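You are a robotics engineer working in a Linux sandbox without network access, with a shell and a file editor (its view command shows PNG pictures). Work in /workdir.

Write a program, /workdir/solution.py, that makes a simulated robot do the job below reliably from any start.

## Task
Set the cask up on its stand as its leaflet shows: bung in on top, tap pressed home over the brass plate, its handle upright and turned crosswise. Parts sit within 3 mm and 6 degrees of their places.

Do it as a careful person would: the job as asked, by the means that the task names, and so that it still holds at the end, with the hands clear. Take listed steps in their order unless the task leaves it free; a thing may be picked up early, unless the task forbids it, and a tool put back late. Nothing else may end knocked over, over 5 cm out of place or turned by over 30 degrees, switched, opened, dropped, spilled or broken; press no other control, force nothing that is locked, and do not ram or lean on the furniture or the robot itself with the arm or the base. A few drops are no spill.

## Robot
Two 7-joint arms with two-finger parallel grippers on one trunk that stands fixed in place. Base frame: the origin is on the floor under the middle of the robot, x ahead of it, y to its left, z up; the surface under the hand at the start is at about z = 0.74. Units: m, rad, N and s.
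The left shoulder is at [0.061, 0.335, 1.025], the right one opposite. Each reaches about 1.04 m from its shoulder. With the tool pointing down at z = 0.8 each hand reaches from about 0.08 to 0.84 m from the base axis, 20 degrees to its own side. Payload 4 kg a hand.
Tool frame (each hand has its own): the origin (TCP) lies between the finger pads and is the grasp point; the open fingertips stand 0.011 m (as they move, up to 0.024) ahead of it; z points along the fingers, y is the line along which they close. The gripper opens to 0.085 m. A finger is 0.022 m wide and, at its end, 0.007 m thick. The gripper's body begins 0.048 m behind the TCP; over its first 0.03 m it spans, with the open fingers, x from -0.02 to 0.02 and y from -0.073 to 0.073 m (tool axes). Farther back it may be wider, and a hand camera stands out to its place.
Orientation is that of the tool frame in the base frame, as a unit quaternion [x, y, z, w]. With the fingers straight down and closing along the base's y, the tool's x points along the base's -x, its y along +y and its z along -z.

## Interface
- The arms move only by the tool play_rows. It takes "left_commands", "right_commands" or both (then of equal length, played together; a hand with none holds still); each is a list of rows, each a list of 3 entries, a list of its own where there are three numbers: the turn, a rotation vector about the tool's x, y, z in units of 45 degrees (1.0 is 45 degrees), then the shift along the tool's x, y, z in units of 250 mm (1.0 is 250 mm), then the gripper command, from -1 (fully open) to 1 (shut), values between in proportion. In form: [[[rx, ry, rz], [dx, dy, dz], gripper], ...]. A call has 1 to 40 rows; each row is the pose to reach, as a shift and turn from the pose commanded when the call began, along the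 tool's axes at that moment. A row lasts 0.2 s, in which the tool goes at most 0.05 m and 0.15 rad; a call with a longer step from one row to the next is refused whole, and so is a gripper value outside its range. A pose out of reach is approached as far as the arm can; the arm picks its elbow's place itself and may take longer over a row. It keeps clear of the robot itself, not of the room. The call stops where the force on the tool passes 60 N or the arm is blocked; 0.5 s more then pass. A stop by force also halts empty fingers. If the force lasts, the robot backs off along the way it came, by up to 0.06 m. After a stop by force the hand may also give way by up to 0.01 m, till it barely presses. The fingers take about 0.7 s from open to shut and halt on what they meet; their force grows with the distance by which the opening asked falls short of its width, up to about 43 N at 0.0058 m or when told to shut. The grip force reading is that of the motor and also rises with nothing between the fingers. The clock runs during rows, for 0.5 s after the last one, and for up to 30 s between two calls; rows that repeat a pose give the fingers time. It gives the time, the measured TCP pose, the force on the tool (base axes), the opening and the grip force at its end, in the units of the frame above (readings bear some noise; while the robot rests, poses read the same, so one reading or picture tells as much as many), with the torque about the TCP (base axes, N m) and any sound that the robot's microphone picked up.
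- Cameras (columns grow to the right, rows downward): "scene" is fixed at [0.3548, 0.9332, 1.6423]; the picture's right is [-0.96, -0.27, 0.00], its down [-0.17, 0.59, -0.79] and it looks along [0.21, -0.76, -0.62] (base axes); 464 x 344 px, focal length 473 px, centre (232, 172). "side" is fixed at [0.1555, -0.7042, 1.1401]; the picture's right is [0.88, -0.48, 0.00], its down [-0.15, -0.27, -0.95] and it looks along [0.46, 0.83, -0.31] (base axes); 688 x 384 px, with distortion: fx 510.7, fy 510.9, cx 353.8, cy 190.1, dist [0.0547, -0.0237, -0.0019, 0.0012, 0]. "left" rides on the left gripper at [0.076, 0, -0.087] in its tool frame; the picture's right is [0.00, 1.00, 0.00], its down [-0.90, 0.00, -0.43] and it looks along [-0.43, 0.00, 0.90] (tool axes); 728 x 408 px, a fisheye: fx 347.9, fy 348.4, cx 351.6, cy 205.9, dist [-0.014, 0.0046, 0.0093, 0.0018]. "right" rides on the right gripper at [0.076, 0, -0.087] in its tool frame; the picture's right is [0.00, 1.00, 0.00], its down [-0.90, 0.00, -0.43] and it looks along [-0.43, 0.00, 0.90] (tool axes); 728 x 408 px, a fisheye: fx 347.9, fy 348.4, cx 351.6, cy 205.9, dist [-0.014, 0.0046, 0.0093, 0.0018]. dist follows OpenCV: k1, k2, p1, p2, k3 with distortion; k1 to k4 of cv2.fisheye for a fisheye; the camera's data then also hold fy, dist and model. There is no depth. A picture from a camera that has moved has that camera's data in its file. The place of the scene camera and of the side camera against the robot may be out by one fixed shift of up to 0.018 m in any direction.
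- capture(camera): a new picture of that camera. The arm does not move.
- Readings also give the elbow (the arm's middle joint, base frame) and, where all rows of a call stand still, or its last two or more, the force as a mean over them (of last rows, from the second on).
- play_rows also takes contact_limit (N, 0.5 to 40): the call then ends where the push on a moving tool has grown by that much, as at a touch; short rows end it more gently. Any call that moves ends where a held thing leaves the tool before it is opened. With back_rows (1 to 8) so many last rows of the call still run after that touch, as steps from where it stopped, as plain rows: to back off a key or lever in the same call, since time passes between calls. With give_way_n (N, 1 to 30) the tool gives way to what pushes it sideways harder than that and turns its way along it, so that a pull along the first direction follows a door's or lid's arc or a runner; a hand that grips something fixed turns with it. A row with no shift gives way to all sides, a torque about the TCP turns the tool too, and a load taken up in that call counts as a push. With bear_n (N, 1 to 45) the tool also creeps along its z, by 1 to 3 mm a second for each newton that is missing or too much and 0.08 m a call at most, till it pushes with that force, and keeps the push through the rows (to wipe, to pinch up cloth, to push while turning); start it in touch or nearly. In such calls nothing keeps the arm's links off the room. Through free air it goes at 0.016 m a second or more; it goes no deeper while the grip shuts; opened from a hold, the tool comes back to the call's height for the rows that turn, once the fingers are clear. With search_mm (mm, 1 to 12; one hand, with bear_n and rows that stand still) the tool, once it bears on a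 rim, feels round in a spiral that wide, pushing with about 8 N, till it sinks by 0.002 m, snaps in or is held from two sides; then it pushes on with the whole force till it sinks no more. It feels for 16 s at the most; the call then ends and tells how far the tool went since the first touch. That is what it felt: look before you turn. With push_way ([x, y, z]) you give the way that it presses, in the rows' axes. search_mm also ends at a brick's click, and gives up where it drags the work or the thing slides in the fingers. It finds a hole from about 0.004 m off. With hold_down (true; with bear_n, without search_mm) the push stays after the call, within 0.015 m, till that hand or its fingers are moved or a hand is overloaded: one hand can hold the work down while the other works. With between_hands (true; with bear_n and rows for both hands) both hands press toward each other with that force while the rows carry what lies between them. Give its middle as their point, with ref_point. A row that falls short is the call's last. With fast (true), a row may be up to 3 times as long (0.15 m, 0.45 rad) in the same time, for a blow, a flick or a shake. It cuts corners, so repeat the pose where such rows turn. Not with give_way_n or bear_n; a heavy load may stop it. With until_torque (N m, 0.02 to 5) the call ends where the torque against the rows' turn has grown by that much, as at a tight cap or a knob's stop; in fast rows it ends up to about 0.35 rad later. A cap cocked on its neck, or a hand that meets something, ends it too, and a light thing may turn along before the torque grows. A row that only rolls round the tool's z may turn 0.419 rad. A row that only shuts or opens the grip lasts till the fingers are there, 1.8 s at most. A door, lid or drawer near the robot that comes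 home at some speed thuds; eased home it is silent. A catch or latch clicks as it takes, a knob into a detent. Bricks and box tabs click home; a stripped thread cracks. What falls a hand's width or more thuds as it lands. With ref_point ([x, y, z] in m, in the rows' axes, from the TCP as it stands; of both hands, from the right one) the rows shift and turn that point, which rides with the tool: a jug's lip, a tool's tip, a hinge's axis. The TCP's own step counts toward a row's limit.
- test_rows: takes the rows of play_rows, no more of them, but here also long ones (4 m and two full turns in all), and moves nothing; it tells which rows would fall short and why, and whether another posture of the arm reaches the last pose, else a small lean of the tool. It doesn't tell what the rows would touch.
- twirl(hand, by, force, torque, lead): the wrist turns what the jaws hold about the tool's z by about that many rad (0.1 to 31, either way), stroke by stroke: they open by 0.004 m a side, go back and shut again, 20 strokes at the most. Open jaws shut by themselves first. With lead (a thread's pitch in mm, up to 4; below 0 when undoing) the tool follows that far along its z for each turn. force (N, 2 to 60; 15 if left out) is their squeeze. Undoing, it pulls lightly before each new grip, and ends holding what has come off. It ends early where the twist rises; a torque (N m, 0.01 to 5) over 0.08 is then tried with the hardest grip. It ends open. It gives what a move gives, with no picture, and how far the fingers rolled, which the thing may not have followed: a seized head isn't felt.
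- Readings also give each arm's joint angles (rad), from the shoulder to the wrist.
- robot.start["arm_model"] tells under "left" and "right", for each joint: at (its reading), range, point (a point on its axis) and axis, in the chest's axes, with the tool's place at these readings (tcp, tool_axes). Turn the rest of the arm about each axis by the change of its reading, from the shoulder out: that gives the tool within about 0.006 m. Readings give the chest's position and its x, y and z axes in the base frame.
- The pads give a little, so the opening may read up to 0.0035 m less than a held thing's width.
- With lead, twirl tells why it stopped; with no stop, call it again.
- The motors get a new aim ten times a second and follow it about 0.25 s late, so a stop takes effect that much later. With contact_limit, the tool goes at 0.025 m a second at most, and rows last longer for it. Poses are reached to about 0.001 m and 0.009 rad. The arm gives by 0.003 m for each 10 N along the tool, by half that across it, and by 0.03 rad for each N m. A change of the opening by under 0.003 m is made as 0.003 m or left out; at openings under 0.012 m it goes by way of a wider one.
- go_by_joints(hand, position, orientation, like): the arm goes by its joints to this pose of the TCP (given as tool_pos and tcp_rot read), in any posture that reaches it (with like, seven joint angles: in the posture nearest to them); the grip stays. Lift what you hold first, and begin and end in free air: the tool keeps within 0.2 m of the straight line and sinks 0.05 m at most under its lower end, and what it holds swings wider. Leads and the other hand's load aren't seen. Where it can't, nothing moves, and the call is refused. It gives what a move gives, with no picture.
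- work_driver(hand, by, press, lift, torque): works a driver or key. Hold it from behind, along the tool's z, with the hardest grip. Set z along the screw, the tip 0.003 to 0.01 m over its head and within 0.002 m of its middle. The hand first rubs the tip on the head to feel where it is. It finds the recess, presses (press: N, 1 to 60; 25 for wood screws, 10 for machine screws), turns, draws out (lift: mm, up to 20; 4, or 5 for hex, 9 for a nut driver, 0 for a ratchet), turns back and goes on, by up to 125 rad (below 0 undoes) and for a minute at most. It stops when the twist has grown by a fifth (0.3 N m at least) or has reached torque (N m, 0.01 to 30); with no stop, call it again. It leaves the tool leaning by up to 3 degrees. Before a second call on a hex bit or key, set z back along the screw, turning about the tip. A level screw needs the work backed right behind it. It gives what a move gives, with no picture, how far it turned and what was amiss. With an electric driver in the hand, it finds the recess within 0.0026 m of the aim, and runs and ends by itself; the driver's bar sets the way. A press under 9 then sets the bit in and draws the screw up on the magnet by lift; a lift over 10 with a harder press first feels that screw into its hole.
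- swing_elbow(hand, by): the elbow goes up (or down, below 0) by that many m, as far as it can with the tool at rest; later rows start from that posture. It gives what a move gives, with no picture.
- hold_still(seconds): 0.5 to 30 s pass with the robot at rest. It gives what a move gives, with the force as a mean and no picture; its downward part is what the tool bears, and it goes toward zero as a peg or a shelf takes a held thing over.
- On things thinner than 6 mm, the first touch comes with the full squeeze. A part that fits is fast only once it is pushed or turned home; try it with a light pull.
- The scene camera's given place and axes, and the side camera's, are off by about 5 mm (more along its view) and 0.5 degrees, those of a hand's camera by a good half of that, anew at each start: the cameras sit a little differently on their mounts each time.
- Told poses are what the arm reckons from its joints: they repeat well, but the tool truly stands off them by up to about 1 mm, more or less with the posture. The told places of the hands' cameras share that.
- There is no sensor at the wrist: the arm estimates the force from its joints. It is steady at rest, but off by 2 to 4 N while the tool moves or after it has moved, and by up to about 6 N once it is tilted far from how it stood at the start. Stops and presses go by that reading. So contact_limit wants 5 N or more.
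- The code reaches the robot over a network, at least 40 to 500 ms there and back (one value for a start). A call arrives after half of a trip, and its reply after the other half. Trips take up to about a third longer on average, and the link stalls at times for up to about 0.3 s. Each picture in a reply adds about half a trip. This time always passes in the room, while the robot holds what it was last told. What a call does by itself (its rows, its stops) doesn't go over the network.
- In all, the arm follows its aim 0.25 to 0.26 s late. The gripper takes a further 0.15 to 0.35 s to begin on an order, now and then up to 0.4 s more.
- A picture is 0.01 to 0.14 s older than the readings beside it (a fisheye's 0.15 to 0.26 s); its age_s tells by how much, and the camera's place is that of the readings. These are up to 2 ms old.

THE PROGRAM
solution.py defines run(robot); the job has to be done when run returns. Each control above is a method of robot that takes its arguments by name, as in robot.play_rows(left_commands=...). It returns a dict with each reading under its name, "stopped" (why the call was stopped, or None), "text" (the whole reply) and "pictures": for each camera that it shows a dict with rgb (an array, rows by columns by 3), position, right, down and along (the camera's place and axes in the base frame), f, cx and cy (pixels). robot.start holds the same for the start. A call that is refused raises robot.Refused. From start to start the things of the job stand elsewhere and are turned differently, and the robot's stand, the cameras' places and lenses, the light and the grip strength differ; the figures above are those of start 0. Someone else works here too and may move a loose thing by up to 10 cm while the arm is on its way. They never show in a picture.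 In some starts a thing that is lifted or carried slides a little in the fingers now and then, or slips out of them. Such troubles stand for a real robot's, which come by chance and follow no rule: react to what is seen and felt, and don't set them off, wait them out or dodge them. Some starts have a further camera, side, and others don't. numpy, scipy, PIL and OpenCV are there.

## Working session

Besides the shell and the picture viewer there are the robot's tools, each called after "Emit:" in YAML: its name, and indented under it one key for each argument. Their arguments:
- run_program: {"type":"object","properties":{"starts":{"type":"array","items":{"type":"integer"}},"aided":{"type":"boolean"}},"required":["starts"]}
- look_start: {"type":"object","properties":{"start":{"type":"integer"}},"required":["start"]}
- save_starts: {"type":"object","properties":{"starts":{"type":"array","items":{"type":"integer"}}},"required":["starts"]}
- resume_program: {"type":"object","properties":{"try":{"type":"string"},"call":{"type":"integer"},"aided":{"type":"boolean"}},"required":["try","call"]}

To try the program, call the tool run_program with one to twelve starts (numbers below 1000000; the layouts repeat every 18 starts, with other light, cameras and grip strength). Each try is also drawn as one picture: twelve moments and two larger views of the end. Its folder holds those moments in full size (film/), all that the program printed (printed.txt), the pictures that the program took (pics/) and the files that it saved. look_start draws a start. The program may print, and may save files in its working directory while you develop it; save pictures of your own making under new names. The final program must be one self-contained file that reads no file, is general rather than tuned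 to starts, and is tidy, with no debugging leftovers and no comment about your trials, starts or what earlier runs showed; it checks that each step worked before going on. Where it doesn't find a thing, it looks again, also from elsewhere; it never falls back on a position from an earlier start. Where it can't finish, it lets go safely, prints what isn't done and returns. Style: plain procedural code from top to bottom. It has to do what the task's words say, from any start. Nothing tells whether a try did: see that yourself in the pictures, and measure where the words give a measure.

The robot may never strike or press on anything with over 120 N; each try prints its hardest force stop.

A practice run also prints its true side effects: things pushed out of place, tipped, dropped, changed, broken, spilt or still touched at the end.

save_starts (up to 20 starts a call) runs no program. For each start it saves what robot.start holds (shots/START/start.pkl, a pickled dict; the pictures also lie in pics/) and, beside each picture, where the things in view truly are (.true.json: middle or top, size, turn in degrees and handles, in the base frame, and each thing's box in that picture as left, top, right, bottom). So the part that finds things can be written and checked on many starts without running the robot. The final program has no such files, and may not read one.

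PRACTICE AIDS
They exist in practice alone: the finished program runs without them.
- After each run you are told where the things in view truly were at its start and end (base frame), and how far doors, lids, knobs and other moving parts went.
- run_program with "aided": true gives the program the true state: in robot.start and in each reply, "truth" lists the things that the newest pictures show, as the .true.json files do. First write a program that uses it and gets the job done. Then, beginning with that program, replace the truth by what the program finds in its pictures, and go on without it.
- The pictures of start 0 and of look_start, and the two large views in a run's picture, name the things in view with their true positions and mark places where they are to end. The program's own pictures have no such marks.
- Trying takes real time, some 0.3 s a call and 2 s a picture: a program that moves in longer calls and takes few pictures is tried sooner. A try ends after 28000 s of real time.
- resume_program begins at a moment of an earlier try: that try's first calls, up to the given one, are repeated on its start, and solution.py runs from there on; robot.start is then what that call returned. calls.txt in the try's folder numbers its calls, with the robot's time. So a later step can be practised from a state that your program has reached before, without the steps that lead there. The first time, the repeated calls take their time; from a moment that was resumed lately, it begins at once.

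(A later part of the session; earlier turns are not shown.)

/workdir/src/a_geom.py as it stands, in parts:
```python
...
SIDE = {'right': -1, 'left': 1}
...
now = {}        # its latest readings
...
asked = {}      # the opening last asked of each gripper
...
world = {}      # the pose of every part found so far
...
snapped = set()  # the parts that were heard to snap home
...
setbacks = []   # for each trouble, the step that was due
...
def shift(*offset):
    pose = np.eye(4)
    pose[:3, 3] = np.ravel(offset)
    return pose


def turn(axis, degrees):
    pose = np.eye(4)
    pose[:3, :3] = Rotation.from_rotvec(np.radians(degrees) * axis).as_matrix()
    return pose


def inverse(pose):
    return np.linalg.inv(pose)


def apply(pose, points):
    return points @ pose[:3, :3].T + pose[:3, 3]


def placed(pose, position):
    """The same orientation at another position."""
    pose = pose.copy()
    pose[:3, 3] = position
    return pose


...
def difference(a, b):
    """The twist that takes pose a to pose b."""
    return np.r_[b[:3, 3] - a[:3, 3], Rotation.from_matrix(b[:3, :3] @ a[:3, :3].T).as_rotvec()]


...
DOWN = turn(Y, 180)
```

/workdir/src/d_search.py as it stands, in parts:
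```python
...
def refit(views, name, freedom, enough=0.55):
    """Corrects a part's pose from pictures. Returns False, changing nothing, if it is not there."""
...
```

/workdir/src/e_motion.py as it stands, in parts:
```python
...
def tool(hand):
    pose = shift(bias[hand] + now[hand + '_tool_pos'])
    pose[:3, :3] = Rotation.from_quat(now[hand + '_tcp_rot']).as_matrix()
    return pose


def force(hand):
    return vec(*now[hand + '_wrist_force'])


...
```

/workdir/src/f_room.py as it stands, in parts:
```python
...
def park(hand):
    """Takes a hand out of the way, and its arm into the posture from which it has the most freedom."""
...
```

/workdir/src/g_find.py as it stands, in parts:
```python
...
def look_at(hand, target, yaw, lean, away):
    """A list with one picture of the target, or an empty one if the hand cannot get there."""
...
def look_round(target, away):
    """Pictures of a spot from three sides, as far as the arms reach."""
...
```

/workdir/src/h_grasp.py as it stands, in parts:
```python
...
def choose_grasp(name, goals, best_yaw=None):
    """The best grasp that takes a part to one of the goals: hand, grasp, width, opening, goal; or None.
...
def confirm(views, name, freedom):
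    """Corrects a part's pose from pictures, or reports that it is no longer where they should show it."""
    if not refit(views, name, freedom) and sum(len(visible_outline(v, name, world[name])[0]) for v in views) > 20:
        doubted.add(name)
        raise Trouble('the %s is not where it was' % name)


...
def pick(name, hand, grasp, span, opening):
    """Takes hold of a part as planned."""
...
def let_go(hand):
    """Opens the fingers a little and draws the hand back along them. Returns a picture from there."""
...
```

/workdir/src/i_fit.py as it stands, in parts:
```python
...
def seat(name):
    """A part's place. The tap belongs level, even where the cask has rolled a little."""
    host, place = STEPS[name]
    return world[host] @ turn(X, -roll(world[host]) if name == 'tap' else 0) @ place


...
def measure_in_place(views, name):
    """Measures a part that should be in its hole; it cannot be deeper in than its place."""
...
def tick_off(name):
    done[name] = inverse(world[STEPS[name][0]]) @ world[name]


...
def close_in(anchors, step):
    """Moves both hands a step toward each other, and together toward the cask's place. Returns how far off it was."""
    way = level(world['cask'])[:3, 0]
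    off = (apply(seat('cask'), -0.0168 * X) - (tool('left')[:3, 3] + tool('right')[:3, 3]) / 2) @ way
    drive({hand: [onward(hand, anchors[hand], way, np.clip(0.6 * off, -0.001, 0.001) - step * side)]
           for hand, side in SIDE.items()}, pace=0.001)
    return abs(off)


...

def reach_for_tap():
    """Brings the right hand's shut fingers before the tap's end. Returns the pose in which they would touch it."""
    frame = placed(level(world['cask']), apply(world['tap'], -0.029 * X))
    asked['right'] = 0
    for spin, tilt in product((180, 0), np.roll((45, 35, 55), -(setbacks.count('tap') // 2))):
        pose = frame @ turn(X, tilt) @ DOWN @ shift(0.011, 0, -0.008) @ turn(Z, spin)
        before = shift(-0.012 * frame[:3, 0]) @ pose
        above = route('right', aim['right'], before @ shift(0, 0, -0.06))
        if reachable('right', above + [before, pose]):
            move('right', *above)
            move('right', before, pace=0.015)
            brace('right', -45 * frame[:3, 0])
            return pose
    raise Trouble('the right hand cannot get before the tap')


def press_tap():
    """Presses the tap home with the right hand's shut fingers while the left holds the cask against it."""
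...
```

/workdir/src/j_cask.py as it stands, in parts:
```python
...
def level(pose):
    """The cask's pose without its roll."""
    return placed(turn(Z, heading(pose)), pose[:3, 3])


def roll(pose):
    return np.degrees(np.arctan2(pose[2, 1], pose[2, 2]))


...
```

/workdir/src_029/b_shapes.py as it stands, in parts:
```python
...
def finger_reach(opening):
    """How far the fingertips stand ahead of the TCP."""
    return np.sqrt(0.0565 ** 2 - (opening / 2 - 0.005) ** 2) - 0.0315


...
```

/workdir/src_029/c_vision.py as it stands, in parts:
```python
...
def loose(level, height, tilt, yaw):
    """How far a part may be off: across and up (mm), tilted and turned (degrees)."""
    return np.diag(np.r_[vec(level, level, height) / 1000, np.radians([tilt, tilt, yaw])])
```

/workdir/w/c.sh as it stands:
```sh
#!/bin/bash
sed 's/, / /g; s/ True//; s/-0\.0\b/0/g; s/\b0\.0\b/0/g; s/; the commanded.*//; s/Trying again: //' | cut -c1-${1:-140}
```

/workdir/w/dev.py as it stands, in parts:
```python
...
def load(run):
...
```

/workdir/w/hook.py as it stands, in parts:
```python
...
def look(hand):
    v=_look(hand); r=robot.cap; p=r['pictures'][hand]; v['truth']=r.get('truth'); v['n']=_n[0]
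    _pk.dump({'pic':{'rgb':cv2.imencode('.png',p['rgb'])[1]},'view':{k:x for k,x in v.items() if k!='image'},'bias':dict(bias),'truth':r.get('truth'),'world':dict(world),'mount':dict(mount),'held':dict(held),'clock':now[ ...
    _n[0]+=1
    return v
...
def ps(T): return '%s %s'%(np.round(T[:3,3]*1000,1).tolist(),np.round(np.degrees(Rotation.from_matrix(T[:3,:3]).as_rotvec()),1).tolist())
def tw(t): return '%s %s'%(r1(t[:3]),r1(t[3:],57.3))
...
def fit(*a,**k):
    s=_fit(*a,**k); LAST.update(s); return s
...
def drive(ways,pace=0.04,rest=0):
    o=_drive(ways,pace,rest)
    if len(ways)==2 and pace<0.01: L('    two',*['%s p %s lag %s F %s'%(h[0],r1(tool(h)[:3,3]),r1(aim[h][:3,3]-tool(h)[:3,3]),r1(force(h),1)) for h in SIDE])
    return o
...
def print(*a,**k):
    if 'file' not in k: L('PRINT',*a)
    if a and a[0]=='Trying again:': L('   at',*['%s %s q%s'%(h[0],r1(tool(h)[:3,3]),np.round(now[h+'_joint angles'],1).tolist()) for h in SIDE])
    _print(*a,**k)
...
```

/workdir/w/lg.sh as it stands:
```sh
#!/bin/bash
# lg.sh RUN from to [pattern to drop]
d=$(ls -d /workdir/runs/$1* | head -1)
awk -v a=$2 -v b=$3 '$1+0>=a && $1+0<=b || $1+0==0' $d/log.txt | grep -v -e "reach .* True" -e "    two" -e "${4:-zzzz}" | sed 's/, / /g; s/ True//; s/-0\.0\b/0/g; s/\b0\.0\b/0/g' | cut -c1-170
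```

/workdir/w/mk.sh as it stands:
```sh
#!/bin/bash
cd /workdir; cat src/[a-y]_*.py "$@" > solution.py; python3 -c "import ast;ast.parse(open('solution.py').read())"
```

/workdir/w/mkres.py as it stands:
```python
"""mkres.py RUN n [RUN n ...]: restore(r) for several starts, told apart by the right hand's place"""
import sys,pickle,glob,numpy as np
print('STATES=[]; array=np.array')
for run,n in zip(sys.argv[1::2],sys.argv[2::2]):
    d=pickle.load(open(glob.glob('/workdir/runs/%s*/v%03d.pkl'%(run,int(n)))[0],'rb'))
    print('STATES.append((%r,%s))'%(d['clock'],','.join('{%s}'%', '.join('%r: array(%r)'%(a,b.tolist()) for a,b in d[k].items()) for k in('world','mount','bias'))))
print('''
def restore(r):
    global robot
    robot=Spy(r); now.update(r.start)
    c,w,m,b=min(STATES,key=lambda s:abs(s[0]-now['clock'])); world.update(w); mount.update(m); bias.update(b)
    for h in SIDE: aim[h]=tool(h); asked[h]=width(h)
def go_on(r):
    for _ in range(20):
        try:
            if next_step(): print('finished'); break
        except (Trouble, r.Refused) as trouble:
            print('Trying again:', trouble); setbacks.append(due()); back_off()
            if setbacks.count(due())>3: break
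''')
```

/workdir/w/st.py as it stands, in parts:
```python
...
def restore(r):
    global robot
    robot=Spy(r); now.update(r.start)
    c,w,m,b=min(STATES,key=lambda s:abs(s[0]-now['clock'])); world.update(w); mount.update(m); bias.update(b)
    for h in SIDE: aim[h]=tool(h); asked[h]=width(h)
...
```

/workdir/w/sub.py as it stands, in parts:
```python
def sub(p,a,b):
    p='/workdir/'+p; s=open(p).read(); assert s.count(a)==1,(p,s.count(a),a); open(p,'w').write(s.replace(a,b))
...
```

```bash
cd /workdir; cat src/h_grasp.py
```

```text
# ---------------------------------------------------------------- taking a part

# where the pads can take a part: the closing axis, the point between them and the width there
GRIPS = {
    'cradle': [(X, (0, 0, -0.006), 0.012), (Z, (0, 0, -0.011), 0.04)],
    'tap': [(Y, (-0.018, 0, 0), 0.022), (Z, (-0.018, 0, 0), 0.022), (X, (0, 0, 0), 0.058)],
    'handle': [(Y, (0, 0, 0.0162), 0.0355), (X, (0, 0, 0.0162), 0.0126)],
    'bung': [(turn(Z, angle)[:3, 0], (0, 0, 0.0063), 0.032) for angle in range(0, 180, 15)],
}


def awkwardness(hand, poses):
    """A cost for holding the hand in each of these poses; infinite beyond the arm's range."""
    fingers = poses[..., :3, 2]
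    arm = poses[..., :3, 3] - 0.31 * fingers - shoulder(hand)
    length = np.linalg.norm(arm, axis=-1)
    cosine = np.clip((length ** 2 + 0.314 ** 2 - 0.421 ** 2) / (2 * 0.314 * length), -1, 1)[..., None]
    forearm = cosine * unit(arm) + np.sqrt(1 - cosine ** 2) * unit(unit(arm) * unit(arm)[..., 2:] - Z)
    bend, lean = (np.degrees(np.arccos(np.clip((fingers * way).sum(-1), -1, 1))) for way in (forearm, -Z))
    yaw = wrist_yaw(hand, poses) * SIDE[hand]
    cost = ((lean / 30) ** 2 + np.maximum(0, np.abs(yaw - 100) - 85) / 40 + np.maximum(0, bend - 85) / 10
            + 4 * np.maximum(0, SIDE[hand] * (0.2 - poses[..., 1, 3])) + 40 * np.maximum(0, length - 0.68))
    return np.where((lean < 62) & (yaw > -25) & (yaw < 245) & (bend < 112) & (length < 0.73), cost, np.inf)


@cache
def grip_frames(name):
    """The ways to point a hand at a part: tool axes at the point between the pads, and the width there."""
    frames, spans = [], []
    for axis, middle, span in GRIPS[kind(name)]:
        for closing in (axis, -axis):
            for angle in np.add.outer((0, 90, 180, 270), (0, 10, 20, 30, 45, 60, 70, 80)).ravel():
                fingers = apply(turn(closing, angle), X if axis[2] else Z)
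                frames.append(shift(middle))
                frames[-1][:3, :3] = np.c_[np.cross(closing, fingers), closing, fingers]
                spans.append(span)
    return np.array(frames), spans


def remaining_effort(name, pose):
    """A cost for having to take a part from that pose to its place."""
    frames = grip_frames(name)[0]
    goals = np.array([seat(name) @ twin for twin in TWINS[kind(name)]])[:, None] @ frames
    flat = np.abs((pose @ frames)[:, 2, 1]) < 0.3
    return min(np.min((awkwardness(hand, pose @ frames) + awkwardness(hand, goals))[:, flat], initial=9) for hand in SIDE)


def snugness(pose, opening, ignore=()):
    """The tightness of a hand's way in to a pose, along its fingers."""
    return tightness(*[gaps(pose @ shift(0, 0, -back), opening, ignore) for back in (0, 0.015, 0.035)])


def grip_options(name, frame, span):
    """The clear ways to take a part along a grip frame: cost, tool pose in the part's frame, opening."""
    options = []
    for depth in (0.009, 0.006, 0.003):
        for aside in (0, 0.004, -0.004, 0.0075, -0.0075) if kind(name) != 'bung' else (0,):
            hold = frame @ shift(aside, 0, depth - finger_reach(span))
            for margin in (0.008, 0.004):
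                cost = snugness(world[name] @ hold, span + 2 * margin)
                if cost < np.inf:
                    options.append((cost + 150 * (0.009 - depth) + 60 * abs(aside), hold, span + 2 * margin))
                if cost < 0.5:
                    break
    return options


def choose_grasp(name, goals, best_yaw=None):
    """The best grasp that takes a part to one of the goals: hand, grasp, width, opening, goal; or None.

    With best_yaw the goals are its place; without, it is to be taken up again from there.
    """
    (frames, spans), options, queue = grip_frames(name), {}, []
    ends = np.array(goals)[:, None] @ frames
    later = vec(*[remaining_effort(name, goal) if best_yaw is None else 0 for goal in goals])[:, None]
    for hand in SIDE:
        costs = awkwardness(hand, world[name] @ frames) + awkwardness(hand, ends) + later
        costs += 0.4 * setbacks.count(due()) * chance.random(costs.shape)
        if best_yaw is not None:
            costs += np.abs(wrist_yaw(hand, ends) * SIDE[hand] - best_yaw) / 50
        queue += [(costs[k, index], chance.random(), hand, index, goals[k], None)
                  for k, index in np.argwhere(np.isfinite(costs))]
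    heapq.heapify(queue)
    tests = 0
    while queue and tests < 30 and len(options) < 120:
        cost, _, hand, index, goal, option = heapq.heappop(queue)
        frame, span = frames[index], spans[index]
        if option is None:
            if index not in options:
                options[index] = grip_options(name, frame, span)
            best = np.inf
            for candidate in sorted(options[index], key=lambda o: o[0]):
                if candidate[0] < best:
                    total = candidate[0] + snugness(goal @ candidate[1], span + 0.008, [name])
                    if total < best:
                        best, option = total, candidate
            if option is not None:
                heapq.heappush(queue, (cost + best, chance.random(), hand, index, goal, option))
        else:
            tests += 1
            _, hold, opening = option
            way = [pose @ hold @ shift(0, 0, -back) for pose in (world[name], goal) for back in (0.06, 0, 0.06)]
            if reachable(hand, way[:2] + [shift(0, 0, 0.06) @ way[1]] + way[3:]):
                return hand, inverse(hold), span, opening, goal
    return None


def confirm(views, name, freedom):
    """Corrects a part's pose from pictures, or reports that it is no longer where they should show it."""
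    if not refit(views, name, freedom) and sum(len(visible_outline(v, name, world[name])[0]) for v in views) > 20:
        doubted.add(name)
        raise Trouble('the %s is not where it was' % name)


def check_neighbours(view, name):
    """Makes sure that the other loose parts in the picture have stayed where they were."""
    for neighbour in STEPS:
        near = np.linalg.norm(world[neighbour][:3, 3] - world[name][:3, 3]) < 0.2
        if near and neighbour != name and neighbour not in done:
            if len(visible_outline(view, neighbour, world[neighbour])[0]) > 40:
                before = world[neighbour]
                if not refit([view], neighbour, loose(2, 0.3, 0.3, 3), 0.35):
                    doubted.add(neighbour)
                    raise Trouble('the %s is not where it was' % neighbour)
                world[neighbour] = before


def pick(name, hand, grasp, span, opening):
    """Takes hold of a part as planned."""
    planned = world[name]
    park(other(hand))
    asked[hand] = opening
    travel(hand, planned @ inverse(grasp) @ shift(0, 0, -0.05))
    views = [look(hand)]
    confirm(views, name, loose(3, 0.5, 1, 4))
    check_neighbours(views[0], name)
    target = world[name] @ inverse(grasp)
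    if apart(planned, world[name])[0] > 0.008 or snugness(target, opening) == np.inf:
        raise Trouble('the %s stands a little otherwise than planned' % name)
    move(hand, target @ shift(0, 0, -0.035), target, pace=0.015)
    views.append(look(hand))
    confirm(views, name, loose(1, 1, 0.5, 2))
    settle(hand, world[name] @ inverse(grasp), 0.0005)
    slack = difference(grasp, inverse(tool(hand)) @ world[name])
    jaws(hand, 0)
    if abs(width(hand) - span) > 0.004:
        doubted.add(name)
        raise Trouble('the fingers did not close on the %s' % name)
    held[hand] = name, nudged(grasp, slack * (1, 0, 1, 0, 1, 0)), span


def lift(hand):
    move(hand, shift(0, 0, 0.035) @ aim[hand], pace=0.01)


def check_grip(hand, views):
    """Measures how the held part sits between the pads, from pictures taken as the hand now stands."""
    name, _, span = held[hand]
    expected, axes = world[name], block_diag(*[tool(hand)[:3, :3]] * 2)
    firm = np.diag([0.0004, 0.0003, 0.0004, 0.004, 0.012, 0.004])
    slack = np.diag([0.0005 if len(views) == 1 else 0.003, 0.0004, 0.003, 0.006, 0.06, 0.006])
    best = fit(views, {name: axes @ firm}, (3, 2, 2))[name] + (0.1 if len(views) == 1 else -0.05), world[name]
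    for x, z, angle in product((0, -0.005, 0.005), (0, 0.004, 0.008, -0.004), (0, -0.2, 0.2)):
        if best[0] > 0.86:
            break
        world[name] = nudged(expected, axes @ vec(x, 0, z, 0, angle, 0))
        support = fit(views, {name: axes @ slack}, (8, 5, 3, 2, 2))[name] - 0.02 * np.count_nonzero((x, z, angle))
        best = max(best, (support, world[name]), key=lambda result: result[0])
    world[name] = best[1] if best[0] > 0.5 else expected
    held[hand] = name, inverse(tool(hand)) @ world[name], span


def let_go(hand):
    """Opens the fingers a little and draws the hand back along them. Returns a picture from there."""
    span = held.pop(hand)[2]
    jaws(hand, span + 0.009)
    move(hand, tool(hand) @ shift(0, 0, -0.015), pace=0.008)
    move(hand, aim[hand] @ shift(0, 0, -0.035), pace=0.02)
    return look(hand)


def advance(hand, way, length, lag=0.004):
    """Feels the hand along a way in short steps, till it lags behind its aim. Returns how far it went."""
    start, start_aim = tool(hand)[:3, 3], aim[hand]
    for sent in np.linspace(0, length, 1 + int(np.ceil(length / 0.004)))[1:]:
        if not drive({hand: [shift(sent * way) @ start_aim]}, pace=0.002):
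            raise Trouble('the %s arm was stopped: %s' % (hand, now['stopped']))
        gone = (tool(hand)[:3, 3] - start) @ way
        if sent - gone > lag:
            break
    return gone


def free_spot(name):
    """A roomy place on the board, not far from the part."""
    grid = np.stack(np.meshgrid(np.arange(-0.11, 0.12, 0.01), np.arange(-0.33, 0.34, 0.01), [0.012]), -1).reshape(-1, 3)
    spots = apply(world['board'], grid)
    room = np.min([box_distance(grid, *fixture) for fixture in FIXTURES]
                  + [distance(thing, apply(inverse(pose), spots)) - 0.02 * (thing in ('plinth', 'cask'))
                     for thing, pose in world.items() if thing not in (name, 'board')], 0)
    away = np.linalg.norm(spots - world[name][:3, 3], axis=1) + np.abs(spots[:, 0] - 0.5)
    return spots[np.argmax(np.minimum(room, SIZE[kind(name)] + 0.03) - 0.04 * away)] - 0.007 * Z


def resting_poses(name, rest):
    """The poses in which a part can lie in that way on a free spot."""
    spot = free_spot(name) + rest[1] * Z
    return [placed(turn(Z, yaw) @ rest[0] @ twin, spot) for yaw in range(0, 360, 30) for twin in TWINS[kind(name)][:2]]


def put_down(hand, goal):
    """Sets the held part down in that pose."""
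    name = held[hand][0]
    travel(hand, shift(0, 0, 0.03) @ goal @ inverse(held[hand][1]), pace=0.025)
    check_grip(hand, [look(hand)])
    above = shift(0, 0, 0.005) @ goal @ inverse(held[hand][1])
    move(hand, above, pace=0.01)
    settle(hand, above, 0.0006)
    advance(hand, -Z, 0.012, 0.002)
    confirm([let_go(hand)], name, loose(3, 0.5, 2, 4))


def put_away(hand):
    """Sets the held part down on a free spot, in the handiest way that its grasp allows."""
    name, grasp, _ = held[hand]
    for rest in RESTS[kind(name)]:
        goals = resting_poses(name, rest)
        costs = [awkwardness(hand, goal @ inverse(grasp)) for goal in goals]
        for index in np.argsort(costs)[:12]:
            pose = goals[index] @ inverse(grasp)
            if costs[index] + snugness(pose, width(hand) + 0.008, [name]) < np.inf:
                if reachable(hand, route(hand, aim[hand], pose)):
                    put_down(hand, goals[index])
                    return
    raise Trouble('there is no place to put the %s down' % name)


def set_aside(name):
    """Moves a part to a free spot, as nearly upright as one grasp allows; or else the part that hems it in."""
    neighbours = sorted((np.linalg.norm(world[part][:3, 3] - world[name][:3, 3]), part)
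                        for part in STEPS if part not in done and part != 'cask')
    for part in [part for away, part in neighbours if away < 0.1]:
        toppled = part == 'handle' and world[part][2, 2] < 0.9
        for rest in RESTS[kind(part)][int(toppled):]:
            plan = choose_grasp(part, resting_poses(part, rest))
            if plan:
                pick(part, *plan[:4])
                lift(plan[0])
                put_down(plan[0], plan[4])
                return
    doubted.add(name)
    raise Trouble('there is no way to take the %s' % name)
```

```bash
cd /workdir; grep -n "capture" runs/035_start14/calls.txt | sed -n 58,62p; grep -n "capture" runs/035_start11/calls.txt | awk '{print}' | sed -n 56,66p;  w/lg.sh 035_start11 433 480 | cut -c1-130
```

```text
328:328 459.9 s capture
372:372 537.8 s capture
376:376 544.6 s capture
382:382 554.6 s capture
385:385 557.3 s capture
269:269 342.8 s capture
271:271 344.1 s capture
299:299 377.4 s capture
302:302 380.3 s capture
350:350 465.7 s capture
354:354 470.1 s capture
358:358 476.8 s capture
364:364 487.7 s capture
367:367 490.7 s capture
377:377 505.4 s capture
382:382 513.8 s capture
433 PRESS snap forces [(-33 38) (-34 32) (-4 2) (-2 2) (0 0)] cap ([191 61] [45 46])
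442   joints left [-1.1 0.5 -1.3 1.5 0.5 1.5 1.7]
446     !! 345 ['right hand out of reach approached as far as the arm can: row 19 (row 19: joint 6 7 at its end (1 is at the shoul
451   joints right [-0.6 1.3 -2.4 1.7 -2.1 -2.0 3.1]
477   refit plinth v[59 60 61] 0.97 d [-0.8 0.4 0] [0 0 0.2] err [-0.4 0.8 0.5] tilt 0
477   refit cask v[59 60 61] 0.96 d [-0.5 0.5 -0.3] [-1.4 0 0.2] err [-0.5 1.2 0.3] tilt 90
477   refit tap v[59 60 61] 0.90 d [0.2 -0.1 -0.5] [3.6 -0.1 -0.2] err [0.2 0.6 -0.4] tilt 90
477 SEATED tap B [409 1] y-90 | cask[30 0 848] y-90 t90 tap[-49 1 848] y-90 t90
477 MISFIT tap 0.5 mm 3.6 deg [0 -0.1 -0.5]
477 MISFIT cask 0.5 mm 2.2 deg [0.3 0 -0.3]
```

```bash
cd /workdir; python3 w/mkres.py 035_start14 59 035_start11 61 > w/st.py; cat > w/e10.py <<'E'
def rolls(tag):
    views=look_round(world['cask'][:3,3]-0.04*world['cask'][:3,0],0.24)
    confirm(views,'plinth',loose(2,0.5,0.1,1)); confirm(views,'cask',loose(3,0.5,3,1)); confirm(views,'cask',loose(3,0.5,3,1)); measure_in_place(views,'tap')
    print(tag,'cask roll %.1f tap roll %.1f'%(roll(world['cask']),roll(world['tap'])))
def run(r):
    restore(r); snapped.add('tap')
    for n in('first cradle','second cradle','cask'): tick_off(n)
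    rolls('before')
    plan=choose_grasp('tap',[seat('tap')],5)
    hand=plan[0]; pick('tap',*plan[:4])
    t0=tool(hand); c=world['tap']
    for k in range(1,7):
        drive({hand:[shift(c[:3,3])@turn(X,-k)@shift(-c[:3,3])@t0]},pace=0.003)
        print(k,'turned %.1f'%np.degrees(difference(t0,tool(hand))[3]),now[hand+'_ft_torque'],force(hand))
    drive({hand: [tool(hand)]}, pace=0.003)
    let_go(hand); rolls('after')
E
w/mk.sh w/hook.py w/st.py w/e10.py
```

```text
(no output)
```

Emit:
resume_program:
  try: "035_start14"
  call: 376
  aided: true

```text
start 14: the program crashed; ended at 551 s after 6 calls; force stops 0; side effects: none; picture: runs/036_start14/film.png
truly, at the start (base frame, m): cask cradle middle [0.589, -0.05, 0.781], turned -90.0 degrees; cask cradle middle [0.664, -0.05, 0.781], turned -90.0 degrees; small oak cask middle [0.559, 0.37, 0.803], turned -90.0 degrees; tap handle middle [0.415, 0.026, 0.775], turned 164.0 degrees; wooden bung middle [0.444, -0.203, 0.765], turned 86.0 degrees; wooden cask tap middle [0.47, -0.01, 0.761], turned -90.0 degrees; cask plinth middle [0.559, 0.15, 0.759], turned -90.0 degrees; cask work board middle [0.559, 0.15, 0.756], turned -90.0 degrees; cask leaflet middle [0.892, 0.224, 0.873], turned -87.0 degrees
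truly, at the end (base frame, m): cask cradle middle [0.549, 0.152, 0.786], turned -90.0 degrees; cask cradle middle [0.629, 0.151, 0.786], turned -90.0 degrees; small oak cask middle [0.588, 0.151, 0.848], turned -91.0 degrees; tap handle middle [0.415, 0.026, 0.775], turned 164.0 degrees; wooden bung middle [0.444, -0.203, 0.765], turned 86.0 degrees; wooden cask tap middle [0.51, 0.152, 0.848], turned -91.0 degrees; cask plinth middle [0.559, 0.151, 0.759], turned -90.0 degrees; cask work board middle [0.559, 0.15, 0.756], turned -90.0 degrees; cask leaflet middle [0.892, 0.224, 0.873], turned -87.0 degrees
Traceback (most recent call last):
  File "solution.py", line 2057, in run
    rolls('before')
    ~~~~~^^^^^^^^^^
  File "solution.py", line 2051, in rolls
    views=look_round(world['cask'][:3,3]-0.04*world['cask'][:3,0],0.24)
  File "solution.py", line 991, in look_round
    views += look_at(hand, target, yaw * SIDE[hand], lean, away)
             ~~~~~~~^^^^^^^^^^^^^^^^^^^^^^^^^^^^^^^^^^^^^^^^^^^^
  File "solution.py", line 980, in look_at
    move(hand, *way)
    ~~~~^^^^^^^^^^^^
  File "solution.py", line 783, in move
    raise Trouble('the %s arm was stopped: %s' % (hand, now['stopped']))
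<run_path>.Trouble: the right arm was stopped: a pose is out of reach
```

```bash
cd /workdir; cat runs/036_start14/log.txt | w/c.sh 250; sed -i "s/^def rolls(tag):/def rolls(tag):\n    for h in SIDE: park(h)/" w/e10.py; w/mk.sh w/hook.py w/st.py w/e10.py
```

```text
545   reach right
547   reach right
547     !! 6 ['right hand out of reach approached as far as the arm can: row 13 (row 13: joint 4 at its end (1 is at the shoulder); short by 0.002 m and 0.052 rad)']
```

Emit:
resume_program:
  try: "035_start14"
  call: 376
  aided: true

```text
start 14: the program ran to its end; ended at 603 s after 41 calls; force stops 0; side effects: none; picture: runs/037_start14/film.png
truly, at the start (base frame, m): cask cradle middle [0.589, -0.05, 0.781], turned -90.0 degrees; cask cradle middle [0.664, -0.05, 0.781], turned -90.0 degrees; small oak cask middle [0.559, 0.37, 0.803], turned -90.0 degrees; tap handle middle [0.415, 0.026, 0.775], turned 164.0 degrees; wooden bung middle [0.444, -0.203, 0.765], turned 86.0 degrees; wooden cask tap middle [0.47, -0.01, 0.761], turned -90.0 degrees; cask plinth middle [0.559, 0.15, 0.759], turned -90.0 degrees; cask work board middle [0.559, 0.15, 0.756], turned -90.0 degrees; cask leaflet middle [0.892, 0.224, 0.873], turned -87.0 degrees
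truly, at the end (base frame, m): cask cradle middle [0.549, 0.152, 0.786], turned -90.0 degrees; cask cradle middle [0.629, 0.151, 0.786], turned -90.0 degrees; small oak cask middle [0.588, 0.151, 0.848], turned -91.0 degrees; tap handle middle [0.415, 0.026, 0.775], turned 164.0 degrees; wooden bung middle [0.444, -0.203, 0.765], turned 86.0 degrees; wooden cask tap middle [0.51, 0.152, 0.848], turned -91.0 degrees; cask plinth middle [0.559, 0.151, 0.759], turned -90.0 degrees; cask work board middle [0.559, 0.15, 0.756], turned -90.0 degrees; cask leaflet middle [0.892, 0.224, 0.873], turned -87.0 degrees
before cask roll 0.0 tap roll 3.4
1 turned -0.7 [0.38, 0.14, 0.23] [ 0.7 -1.6  0.9]
2 turned -1.7 [0.23, 0.04, 0.14] [ 0.3 -1.8  2.2]
3 turned -2.6 [0.33, 0.06, 0.18] [ 0.5 -0.5  0.6]
4 turned -3.7 [0.3, 0.08, 0.05] [ 0.  -0.5  0.1]
5 turned -4.8 [0.27, 0.07, 0.1] [-0.2  0.   1.8]
6 turned -5.9 [0.26, 0.03, -0.02] [-0.1 -0.5  1.4]
after cask roll -5.6 tap roll -0.6
```

```bash
cd /workdir; for d in runs/03[0-5]_start*; do awk -v d=$(basename $d) '/SEATED tap/{s=$0} /refit tap/{r=$0} /PRESS/{p=1; sb=s; rb=r; next} p&&/refit tap/{print d, "| before:", substr(sb, index(sb,"tap[")), substr(rb,index(rb," d ")), "| after:", substr($0,index($0," d ")); p=0}' $d/log.txt; done | w/c.sh 200 | sed 's/err \[[^]]*\]//g'
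```

```text
035_start11 | before: tap[-47 0 847] y-90 t93  d [-2.2 0.2 -1.1] [1.1 -0.5 0]  tilt 93 | after:  d [0.2 -0.1 -0.5] [3.6 -0.1 -0.2]  tilt 90
035_start13 | before: tap[-50 0 846] y-90 t93  d [-1.9 0.1 -1.3] [1.1 -0.9 0]  tilt 93 | after:  d [0 -0.2 0] [0.4 0.1 0]  tilt 90
035_start14 | before: tap[-48 1 847] y-90 t93  d [-1.9 0.2 -1.6] [0.1 -0.9 -0.1]  tilt 93 | after:  d [0.7 -0.1 -0.1] [3.7 -0.3 0]  tilt 90
035_start5 | before: tap[-47 0 847] y-91 t93  d [-2.1 0.3 -1.1] [-0.1 -0.6 -0.1]  tilt 93 | after:  d [0.2 -0.2 -0.4] [1.0 -0.1 0.1]  tilt 90
035_start6 | before: tap[-48 1 847] y-91 t93  d [-1.7 0.3 -1.6] [0.5 -0.6 -0.3]  tilt 93 | after:  d [0.6 -0.3 -0.5] [0 -0.2 -0.1]  tilt 90
035_start9 | before: tap[-46 0 846] y-91 t93  d [-2.0 0.3 -1.2] [-1.2 -1.1 -0.5]  tilt 93 | after:  d [0.5 -0.1 -0.5] [2.0 -0.4 0]  tilt 90awk: fatal: cannot open file `runs/030_start12/log.txt' for reading: No such file or directory
awk: fatal: cannot open file `runs/030_start14/log.txt' for reading: No such file or directory
awk: fatal: cannot open file `runs/031_start0/log.txt' for reading: No such file or directory
awk: fatal: cannot open file `runs/032_start13/log.txt' for reading: No such file or directory
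awk: fatal: cannot open file `runs/033_start13/log.txt' for reading: No such file or directory
awk: fatal: cannot open file `runs/034_start13/log.txt' for reading: No such file or directory
```

```bash
cd /workdir; for s in 14 11 9; do d=runs/035_start$s; t=$(grep PRESS $d/log.txt | head -1 | cut -d' ' -f1); awk -v t=$t '$1+0<t' $d/log.txt | grep "refit tap" | tail -1 | cut -c1-60; awk -v t=$t '/capture/ && $2+0<t' $d/calls.txt | tail -1; done
```

```text
460   refit tap v[56, 57] True 0.93 d [-1.9, 0.2, -1.6] [0.1
328 459.9 s capture
380   refit tap v[57, 58] True 0.90 d [-2.2, 0.2, -1.1] [1.1
302 380.3 s capture
334   refit tap v[44, 45] True 0.95 d [-2.0, 0.3, -1.2] [-1.
246 334.3 s capture
```

```bash
cd /workdir; python3 w/mkres.py 035_start14 57 035_start11 58 035_start9 45 > w/st.py; cat > w/e11.py <<'E'
def rolls(tag):
    for h in SIDE: park(h)
    views=look_round(world['cask'][:3,3]-0.04*world['cask'][:3,0],0.24)
    confirm(views,'plinth',loose(2,0.5,0.1,1)); confirm(views,'cask',loose(3,0.5,3,1)); confirm(views,'cask',loose(3,0.5,3,1)); measure_in_place(views,'tap')
    print(tag,'cask roll %.1f tap roll %.1f'%(roll(world['cask']),roll(world['tap'])))
def peek(tag):
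    keep=dict(world); v=look('right')
    refit([v],'cask',np.diag([.004,.0003,.0003,.03,.002,.002]))
    world['tap']=seat('tap')@shift(-0.002,0,0)
    s=fit([v],{'tap':np.diag([.003,.001,.001,.1,.05,.03])},(9,7,5,3,2,2))['tap']
    print(tag,'F %.0f cask roll %.1f tap %s s %.2f hand %s'%(force('right')[0],roll(world['cask']),ps(inverse(level(world['cask']))@world['tap']),s,tw(difference(A0[0],tool('right'))) if A0 else ''))
    world.update(keep)
A0=[]; K=[0]
_ci=close_in
def close_in(anchors,step):
    if not A0: A0.append(tool('right')); peek('touch')
    o=_ci(anchors,step); K[0]+=1
    if step and (K[0]%3==0 or snapped): peek('step %d'%K[0])
    return o
_bs=back_stop
def back_stop(*a):
    peek('before'); _bs(*a)
def run(r):
    restore(r)
    for n in('first cradle','second cradle','cask'): tick_off(n)
    rolls('before')
    for h in SIDE: park(h)
    press_tap()
    rolls('after')
E
w/mk.sh w/hook.py w/st.py w/e11.py
```

```text
(no output)
```

Emit:
resume_program:
  try: "035_start14"
  call: 328
  aided: true

```text
start 14: the program ran to its end; ended at 570 s after 68 calls; force stops 0; side effects: none; picture: runs/038_start14/film.png
truly, at the start (base frame, m): cask cradle middle [0.589, -0.05, 0.781], turned -90.0 degrees; cask cradle middle [0.664, -0.05, 0.781], turned -90.0 degrees; small oak cask middle [0.559, 0.37, 0.803], turned -90.0 degrees; tap handle middle [0.415, 0.026, 0.775], turned 164.0 degrees; wooden bung middle [0.444, -0.203, 0.765], turned 86.0 degrees; wooden cask tap middle [0.47, -0.01, 0.761], turned -90.0 degrees; cask plinth middle [0.559, 0.15, 0.759], turned -90.0 degrees; cask work board middle [0.559, 0.15, 0.756], turned -90.0 degrees; cask leaflet middle [0.892, 0.224, 0.873], turned -87.0 degrees
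truly, at the end (base frame, m): cask cradle middle [0.549, 0.152, 0.786], turned -90.0 degrees; cask cradle middle [0.629, 0.152, 0.786], turned -90.0 degrees; small oak cask middle [0.588, 0.152, 0.848], turned -90.0 degrees; tap handle middle [0.415, 0.026, 0.775], turned 164.0 degrees; wooden bung middle [0.444, -0.203, 0.765], turned 86.0 degrees; wooden cask tap middle [0.51, 0.152, 0.848], turned -90.0 degrees; cask plinth middle [0.559, 0.151, 0.759], turned -90.0 degrees; cask work board middle [0.559, 0.15, 0.756], turned -90.0 degrees; cask leaflet middle [0.892, 0.224, 0.873], turned -87.0 degrees
before cask roll -0.3 tap roll -0.9
before F -1 cask roll -0.3 tap [-78.9, -0.5, -1.0] [1.4, -3.5, 0.7] s 0.75 hand 
touch F -6 cask roll -0.4 tap [-78.3, -0.2, -0.9] [3.1, -1.7, 0.3] s 0.77 hand [0.1, 0.1, -0.1] [0.0, 0.0, 0.0]
step 3 F -14 cask roll -0.4 tap [-77.8, -0.2, -0.7] [2.5, -1.9, 0.3] s 0.30 hand [-2.1, 0.7, -0.2] [-0.2, 0.3, 0.2]
step 6 F -23 cask roll -0.3 tap [-77.8, -0.2, -0.7] [2.8, -1.7, 0.3] s 0.30 hand [-2.3, 0.7, -0.2] [-0.0, 0.3, 0.4]
step 9 F -34 cask roll -0.3 tap [-77.4, -0.1, -0.6] [3.4, -1.5, 0.2] s 0.30 hand [-1.9, 0.8, 0.5] [0.1, 0.1, 0.1]
after cask roll 0.0 tap roll 2.3
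```

```bash
cd /workdir; cat w/show.py; ls runs/038_start14/*.pkl; python3 - <<'E'
import pickle,cv2,numpy as np
ims=[]
for n in (2,3,4,6):
    d=pickle.load(open('/workdir/runs/038_start14/v%03d.pkl'%n,'rb'))
    im=cv2.imdecode(d['pic']['rgb'],1)[:,:,::-1]
    ims.append(cv2.resize(im[120:408,230:480],None,fx=1.6,fy=1.6,interpolation=cv2.INTER_CUBIC))
cv2.imwrite('/workdir/w/m1.png',np.hstack(ims))
E
```

```text
"""show.py RUN n1 n2 ... [scale]: views with the outlines as believed at the next view"""
exec(open('/workdir/w/dev.py').read())
V=Lazy(sys.argv[1]); ims=[]; ns=[int(a) for a in sys.argv[2:] if '.' not in a]; sc=[float(a) for a in sys.argv[2:] if '.' in a]
for n in ns:
    state(V[n]); ims.append(draw(V[n],[k for k in world if k not in('board','leaflet')],s=1))
mont(ims,2 if len(ims)>1 else 1,'/workdir/w/m1.png',sc[0] if sc else 1.0,ns)
runs/038_start14/v000.pkl
runs/038_start14/v001.pkl
runs/038_start14/v002.pkl
runs/038_start14/v003.pkl
runs/038_start14/v004.pkl
runs/038_start14/v005.pkl
runs/038_start14/v006.pkl
runs/038_start14/v007.pkl
runs/038_start14/v008.pkl
```

View /workdir/w/m1.png

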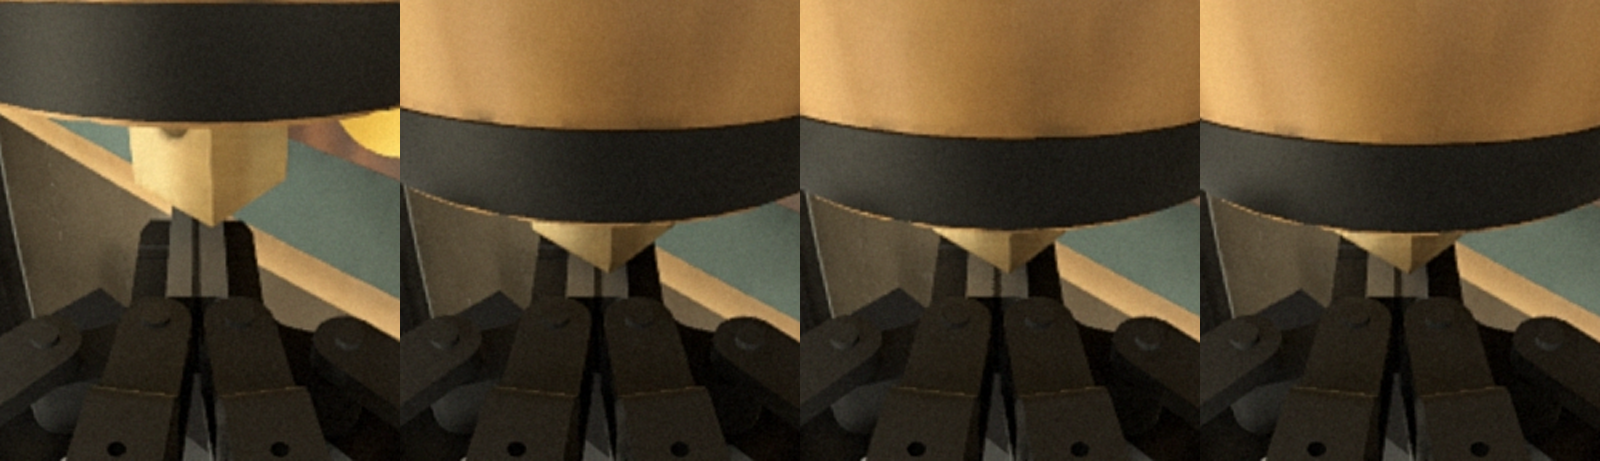

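```bash
cd /workdir; cat > w/e11.py <<'E'
def rolls(tag):
    for h in SIDE: park(h)
    views=look_round(world['cask'][:3,3]-0.04*world['cask'][:3,0],0.24)
    confirm(views,'plinth',loose(2,0.5,0.1,1)); confirm(views,'cask',loose(3,0.5,3,1)); confirm(views,'cask',loose(3,0.5,3,1)); measure_in_place(views,'tap')
    a=roll(world['tap']); out=[]; own=[]
    for yaw,lean in ((-45,25),(-10,25)):
        v=look_at('right',apply(world['tap'],-0.025*X),yaw,lean,0.16); own+=v
        if v:
            k=world['tap']; s=fit(v,{'tap':np.diag([.002,.001,.001,.1,.03,.02])},(5,3,2,2))['tap']; out.append('%.1f (%.2f)'%(roll(world['tap']),s)); world['tap']=k
    fit(views+own,{'tap':np.diag([.002,.001,.001,.1,.03,.02])},(5,3,2,2))
    print(tag,'cask roll %.1f tap roll %.1f oblique %s all %.1f'%(roll(world['cask']),a,out,roll(world['tap'])))
_on=onward; K=[0]
def onward(hand,anchor,way,step):
    if hand=='right' and MODE=='rise': anchor=shift(0,0,0.0015)@anchor
    return _on(hand,anchor,way,step)
def run(r):
    restore(r)
    for n in('first cradle','second cradle','cask'): tick_off(n)
    rolls('before')
    for h in SIDE: park(h)
    press_tap()
    rolls('after')
E
echo "MODE='base'" > w/mode.py; w/mk.sh w/hook.py w/st.py w/e11.py w/mode.py
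```

```text
(no output)
```

Emit:
resume_program:
  try: "035_start14"
  call: 328
  aided: true

```text
start 14: the program ran to its end; ended at 582 s after 75 calls; force stops 0; side effects: none; picture: runs/039_start14/film.png
truly, at the start (base frame, m): cask cradle middle [0.589, -0.05, 0.781], turned -90.0 degrees; cask cradle middle [0.664, -0.05, 0.781], turned -90.0 degrees; small oak cask middle [0.559, 0.37, 0.803], turned -90.0 degrees; tap handle middle [0.415, 0.026, 0.775], turned 164.0 degrees; wooden bung middle [0.444, -0.203, 0.765], turned 86.0 degrees; wooden cask tap middle [0.47, -0.01, 0.761], turned -90.0 degrees; cask plinth middle [0.559, 0.15, 0.759], turned -90.0 degrees; cask work board middle [0.559, 0.15, 0.756], turned -90.0 degrees; cask leaflet middle [0.892, 0.224, 0.873], turned -87.0 degrees
truly, at the end (base frame, m): cask cradle middle [0.549, 0.152, 0.786], turned -90.0 degrees; cask cradle middle [0.629, 0.151, 0.786], turned -90.0 degrees; small oak cask middle [0.588, 0.151, 0.848], turned -91.0 degrees; tap handle middle [0.415, 0.026, 0.775], turned 164.0 degrees; wooden bung middle [0.444, -0.203, 0.765], turned 86.0 degrees; wooden cask tap middle [0.51, 0.152, 0.848], turned -91.0 degrees; cask plinth middle [0.559, 0.151, 0.759], turned -90.0 degrees; cask work board middle [0.559, 0.15, 0.756], turned -90.0 degrees; cask leaflet middle [0.892, 0.224, 0.873], turned -87.0 degrees
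before cask roll -0.4 tap roll 0.7 oblique ['-0.5 (0.95)', '0.7 (0.96)'] all -0.4
after cask roll 0.1 tap roll 2.2 oblique ['0.6 (0.90)', '1.2 (0.97)'] all 0.8
```

```bash
cd /workdir; echo "MODE='rise'" > w/mode.py; w/mk.sh w/hook.py w/st.py w/e11.py w/mode.py
```

```text
(no output)
```

Emit:
resume_program:
  try: "035_start14"
  call: 328
  aided: true

```text
start 14: the program ran to its end; ended at 583 s after 75 calls; force stops 0; side effects: none; picture: runs/040_start14/film.png
truly, at the start (base frame, m): cask cradle middle [0.589, -0.05, 0.781], turned -90.0 degrees; cask cradle middle [0.664, -0.05, 0.781], turned -90.0 degrees; small oak cask middle [0.559, 0.37, 0.803], turned -90.0 degrees; tap handle middle [0.415, 0.026, 0.775], turned 164.0 degrees; wooden bung middle [0.444, -0.203, 0.765], turned 86.0 degrees; wooden cask tap middle [0.47, -0.01, 0.761], turned -90.0 degrees; cask plinth middle [0.559, 0.15, 0.759], turned -90.0 degrees; cask work board middle [0.559, 0.15, 0.756], turned -90.0 degrees; cask leaflet middle [0.892, 0.224, 0.873], turned -87.0 degrees
truly, at the end (base frame, m): cask cradle middle [0.549, 0.152, 0.786], turned -90.0 degrees; cask cradle middle [0.629, 0.151, 0.786], turned -90.0 degrees; small oak cask middle [0.588, 0.151, 0.848], turned -91.0 degrees; tap handle middle [0.415, 0.026, 0.775], turned 164.0 degrees; wooden bung middle [0.444, -0.203, 0.765], turned 86.0 degrees; wooden cask tap middle [0.51, 0.152, 0.848], turned -91.0 degrees; cask plinth middle [0.559, 0.151, 0.759], turned -90.0 degrees; cask work board middle [0.559, 0.15, 0.756], turned -90.0 degrees; cask leaflet middle [0.892, 0.224, 0.873], turned -87.0 degrees
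before cask roll -0.3 tap roll 0.6 oblique ['-0.7 (0.93)', '0.9 (0.95)'] all -0.4
after cask roll -0.3 tap roll 4.0 oblique ['3.7 (0.90)', '4.0 (0.97)'] all 3.8
```

```bash
cd /workdir; sed -i "s/    if hand=='right' and MODE=='rise': anchor=shift(0,0,0.0015)@anchor/    if hand=='right': anchor=shift(0,0,MODE)@anchor/" w/e11.py; echo "MODE=0" > w/mode.py; w/mk.sh w/hook.py w/st.py w/e11.py w/mode.py; grep -n "MODE" solution.py
```

```text
2064:    if hand=='right': anchor=shift(0,0,MODE)@anchor
2073:MODE=0
```

Emit:
resume_program:
  try: "035_start11"
  call: 302
  aided: true

```text
start 11: the program ran to its end; ended at 517 s after 83 calls; force stops 0; side effects: none; picture: runs/041_start11/film.png
truly, at the start (base frame, m): cask cradle middle [0.439, -0.2, 0.781], turned -90.0 degrees; cask cradle middle [0.514, -0.2, 0.781], turned -90.0 degrees; small oak cask middle [0.409, 0.22, 0.803], turned -90.0 degrees; tap handle middle [0.456, -0.345, 0.775], turned 94.0 degrees; wooden bung middle [0.553, -0.231, 0.765], turned 73.0 degrees; wooden cask tap middle [0.32, -0.16, 0.761], turned -90.0 degrees; cask plinth middle [0.409, 0.0, 0.759], turned -90.0 degrees; cask leaflet middle [0.718, -0.095, 0.873], turned -84.0 degrees; cask work board middle [0.409, 0.0, 0.756], turned -90.0 degrees
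truly, at the end (base frame, m): cask cradle middle [0.398, 0.002, 0.786], turned -90.0 degrees; cask cradle middle [0.479, 0.002, 0.786], turned -90.0 degrees; small oak cask middle [0.438, 0.002, 0.848], turned -90.0 degrees; tap handle middle [0.456, -0.345, 0.775], turned 94.0 degrees; wooden bung middle [0.553, -0.231, 0.765], turned 73.0 degrees; wooden cask tap middle [0.36, 0.002, 0.848], turned -90.0 degrees; cask plinth middle [0.409, 0.001, 0.759], turned -90.0 degrees; cask work board middle [0.409, 0.0, 0.756], turned -90.0 degrees; cask leaflet middle [0.718, -0.095, 0.873], turned -84.0 degrees; sealed tea tin middle [0.454, 0.745, 0.751], turned -90.0 degrees
before cask roll -1.1 tap roll -0.8 oblique ['-0.8 (0.93)', '-0.0 (0.93)'] all -0.9
after cask roll -1.4 tap roll 4.6 oblique ['4.6 (0.90)', '5.4 (0.91)'] all 4.7
```

```bash
cd /workdir; echo "MODE=-0.001" > w/mode.py; w/mk.sh w/hook.py w/st.py w/e11.py w/mode.py
```

```text
(no output)
```

Emit:
resume_program:
  try: "035_start11"
  call: 302
  aided: true

```text
start 11: the program ran to its end; ended at 521 s after 85 calls; force stops 0; side effects: none; picture: runs/042_start11/film.png
truly, at the start (base frame, m): cask cradle middle [0.439, -0.2, 0.781], turned -90.0 degrees; cask cradle middle [0.514, -0.2, 0.781], turned -90.0 degrees; small oak cask middle [0.409, 0.22, 0.803], turned -90.0 degrees; tap handle middle [0.456, -0.345, 0.775], turned 94.0 degrees; wooden bung middle [0.553, -0.231, 0.765], turned 73.0 degrees; wooden cask tap middle [0.32, -0.16, 0.761], turned -90.0 degrees; cask plinth middle [0.409, 0.0, 0.759], turned -90.0 degrees; cask leaflet middle [0.718, -0.095, 0.873], turned -84.0 degrees; cask work board middle [0.409, 0.0, 0.756], turned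 -90.0 degrees
truly, at the end (base frame, m): cask cradle middle [0.399, 0.001, 0.786], turned -90.0 degrees; cask cradle middle [0.479, 0.001, 0.786], turned -90.0 degrees; small oak cask middle [0.437, 0.001, 0.848], turned -91.0 degrees; tap handle middle [0.456, -0.345, 0.775], turned 94.0 degrees; wooden bung middle [0.553, -0.231, 0.765], turned 73.0 degrees; wooden cask tap middle [0.359, 0.002, 0.848], turned -91.0 degrees; cask plinth middle [0.409, 0.001, 0.759], turned -90.0 degrees; cask work board middle [0.409, 0.0, 0.756], turned -90.0 degrees; cask leaflet middle [0.718, -0.095, 0.873], turned -84.0 degrees; sealed tea tin middle [0.454, 0.745, 0.751], turned -90.0 degrees
before cask roll -1.1 tap roll -0.5 oblique ['-0.9 (0.93)', '0.2 (0.94)'] all -0.5
after cask roll -2.2 tap roll 5.1 oblique ['4.7 (0.89)', '4.8 (0.90)'] all 5.0
```

```bash
cd /workdir; cat w/sub.py; cp -r src src_035; python3 - <<'E'
exec(open('/workdir/w/sub.py').read())
import re
p='/workdir/src/i_fit.py'; s=open(p).read()
old=s[s.index("def reach_for_tap():"):s.index("        before = shift(-0.012 * frame[:3, 0]) @ pose")]
new='''def reach_for_tap():
    """Brings the right hand's shut fingers before the tap. Returns the pose in which they would touch it.

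    One corner of the fingertips leads and meets the middle of the tap's end, so that the push cannot twist it.
    """
    frame = placed(level(world['cask']), apply(world['tap'], -0.029 * X))
    corner = turn(Y, -5) @ DOWN @ turn(Z, 5) @ shift(0.011, -0.007, -finger_reach(0))
    asked['right'] = 0
    for spin, tilt in product((180, 0), np.roll((45, 35, 55), -(setbacks.count('tap') // 2))):
        pose = frame @ turn(X, tilt) @ corner @ turn(Z, spin)
'''
s=s.replace(old,new).replace("-0.0168 * X","-0.0172 * X")
open(p,'w').write(s)
E
echo "MODE=0" > w/mode.py; w/mk.sh w/hook.py w/st.py w/e11.py w/mode.py
```

```text
def sub(p,a,b):
    p='/workdir/'+p; s=open(p).read(); assert s.count(a)==1,(p,s.count(a),a); open(p,'w').write(s.replace(a,b))
def block(p,start,end,new):
    p='/workdir/'+p; s=open(p).read(); a=s.index(start); b=s.index(end,a+1) if end else len(s); open(p,'w').write(s[:a]+new+s[b:])
```

Emit:
resume_program:
  try: "035_start11"
  call: 302
  aided: true

```text
start 11: the program ran to its end; ended at 513 s after 87 calls; force stops 0; side effects: none; picture: runs/043_start11/film.png
truly, at the start (base frame, m): cask cradle middle [0.439, -0.2, 0.781], turned -90.0 degrees; cask cradle middle [0.514, -0.2, 0.781], turned -90.0 degrees; small oak cask middle [0.409, 0.22, 0.803], turned -90.0 degrees; tap handle middle [0.456, -0.345, 0.775], turned 94.0 degrees; wooden bung middle [0.553, -0.231, 0.765], turned 73.0 degrees; wooden cask tap middle [0.32, -0.16, 0.761], turned -90.0 degrees; cask plinth middle [0.409, 0.0, 0.759], turned -90.0 degrees; cask leaflet middle [0.718, -0.095, 0.873], turned -84.0 degrees; cask work board middle [0.409, 0.0, 0.756], turned -90.0 degrees
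truly, at the end (base frame, m): cask cradle middle [0.398, 0.001, 0.786], turned -90.0 degrees; cask cradle middle [0.479, 0.001, 0.786], turned -90.0 degrees; small oak cask middle [0.438, 0.001, 0.848], turned -90.0 degrees; tap handle middle [0.456, -0.345, 0.775], turned 94.0 degrees; wooden bung middle [0.553, -0.231, 0.765], turned 73.0 degrees; wooden cask tap middle [0.36, 0.002, 0.848], turned -90.0 degrees; cask plinth middle [0.409, 0.001, 0.759], turned -90.0 degrees; cask work board middle [0.409, 0.0, 0.756], turned -90.0 degrees; cask leaflet middle [0.718, -0.095, 0.873], turned -84.0 degrees; sealed tea tin middle [0.454, 0.745, 0.751], turned -90.0 degrees
before cask roll -1.1 tap roll -0.7 oblique ['-0.9 (0.94)', '0.2 (0.90)'] all -1.0
after cask roll -2.3 tap roll -0.8 oblique ['-0.9 (0.85)', '-0.2 (0.95)'] all -1.0
```

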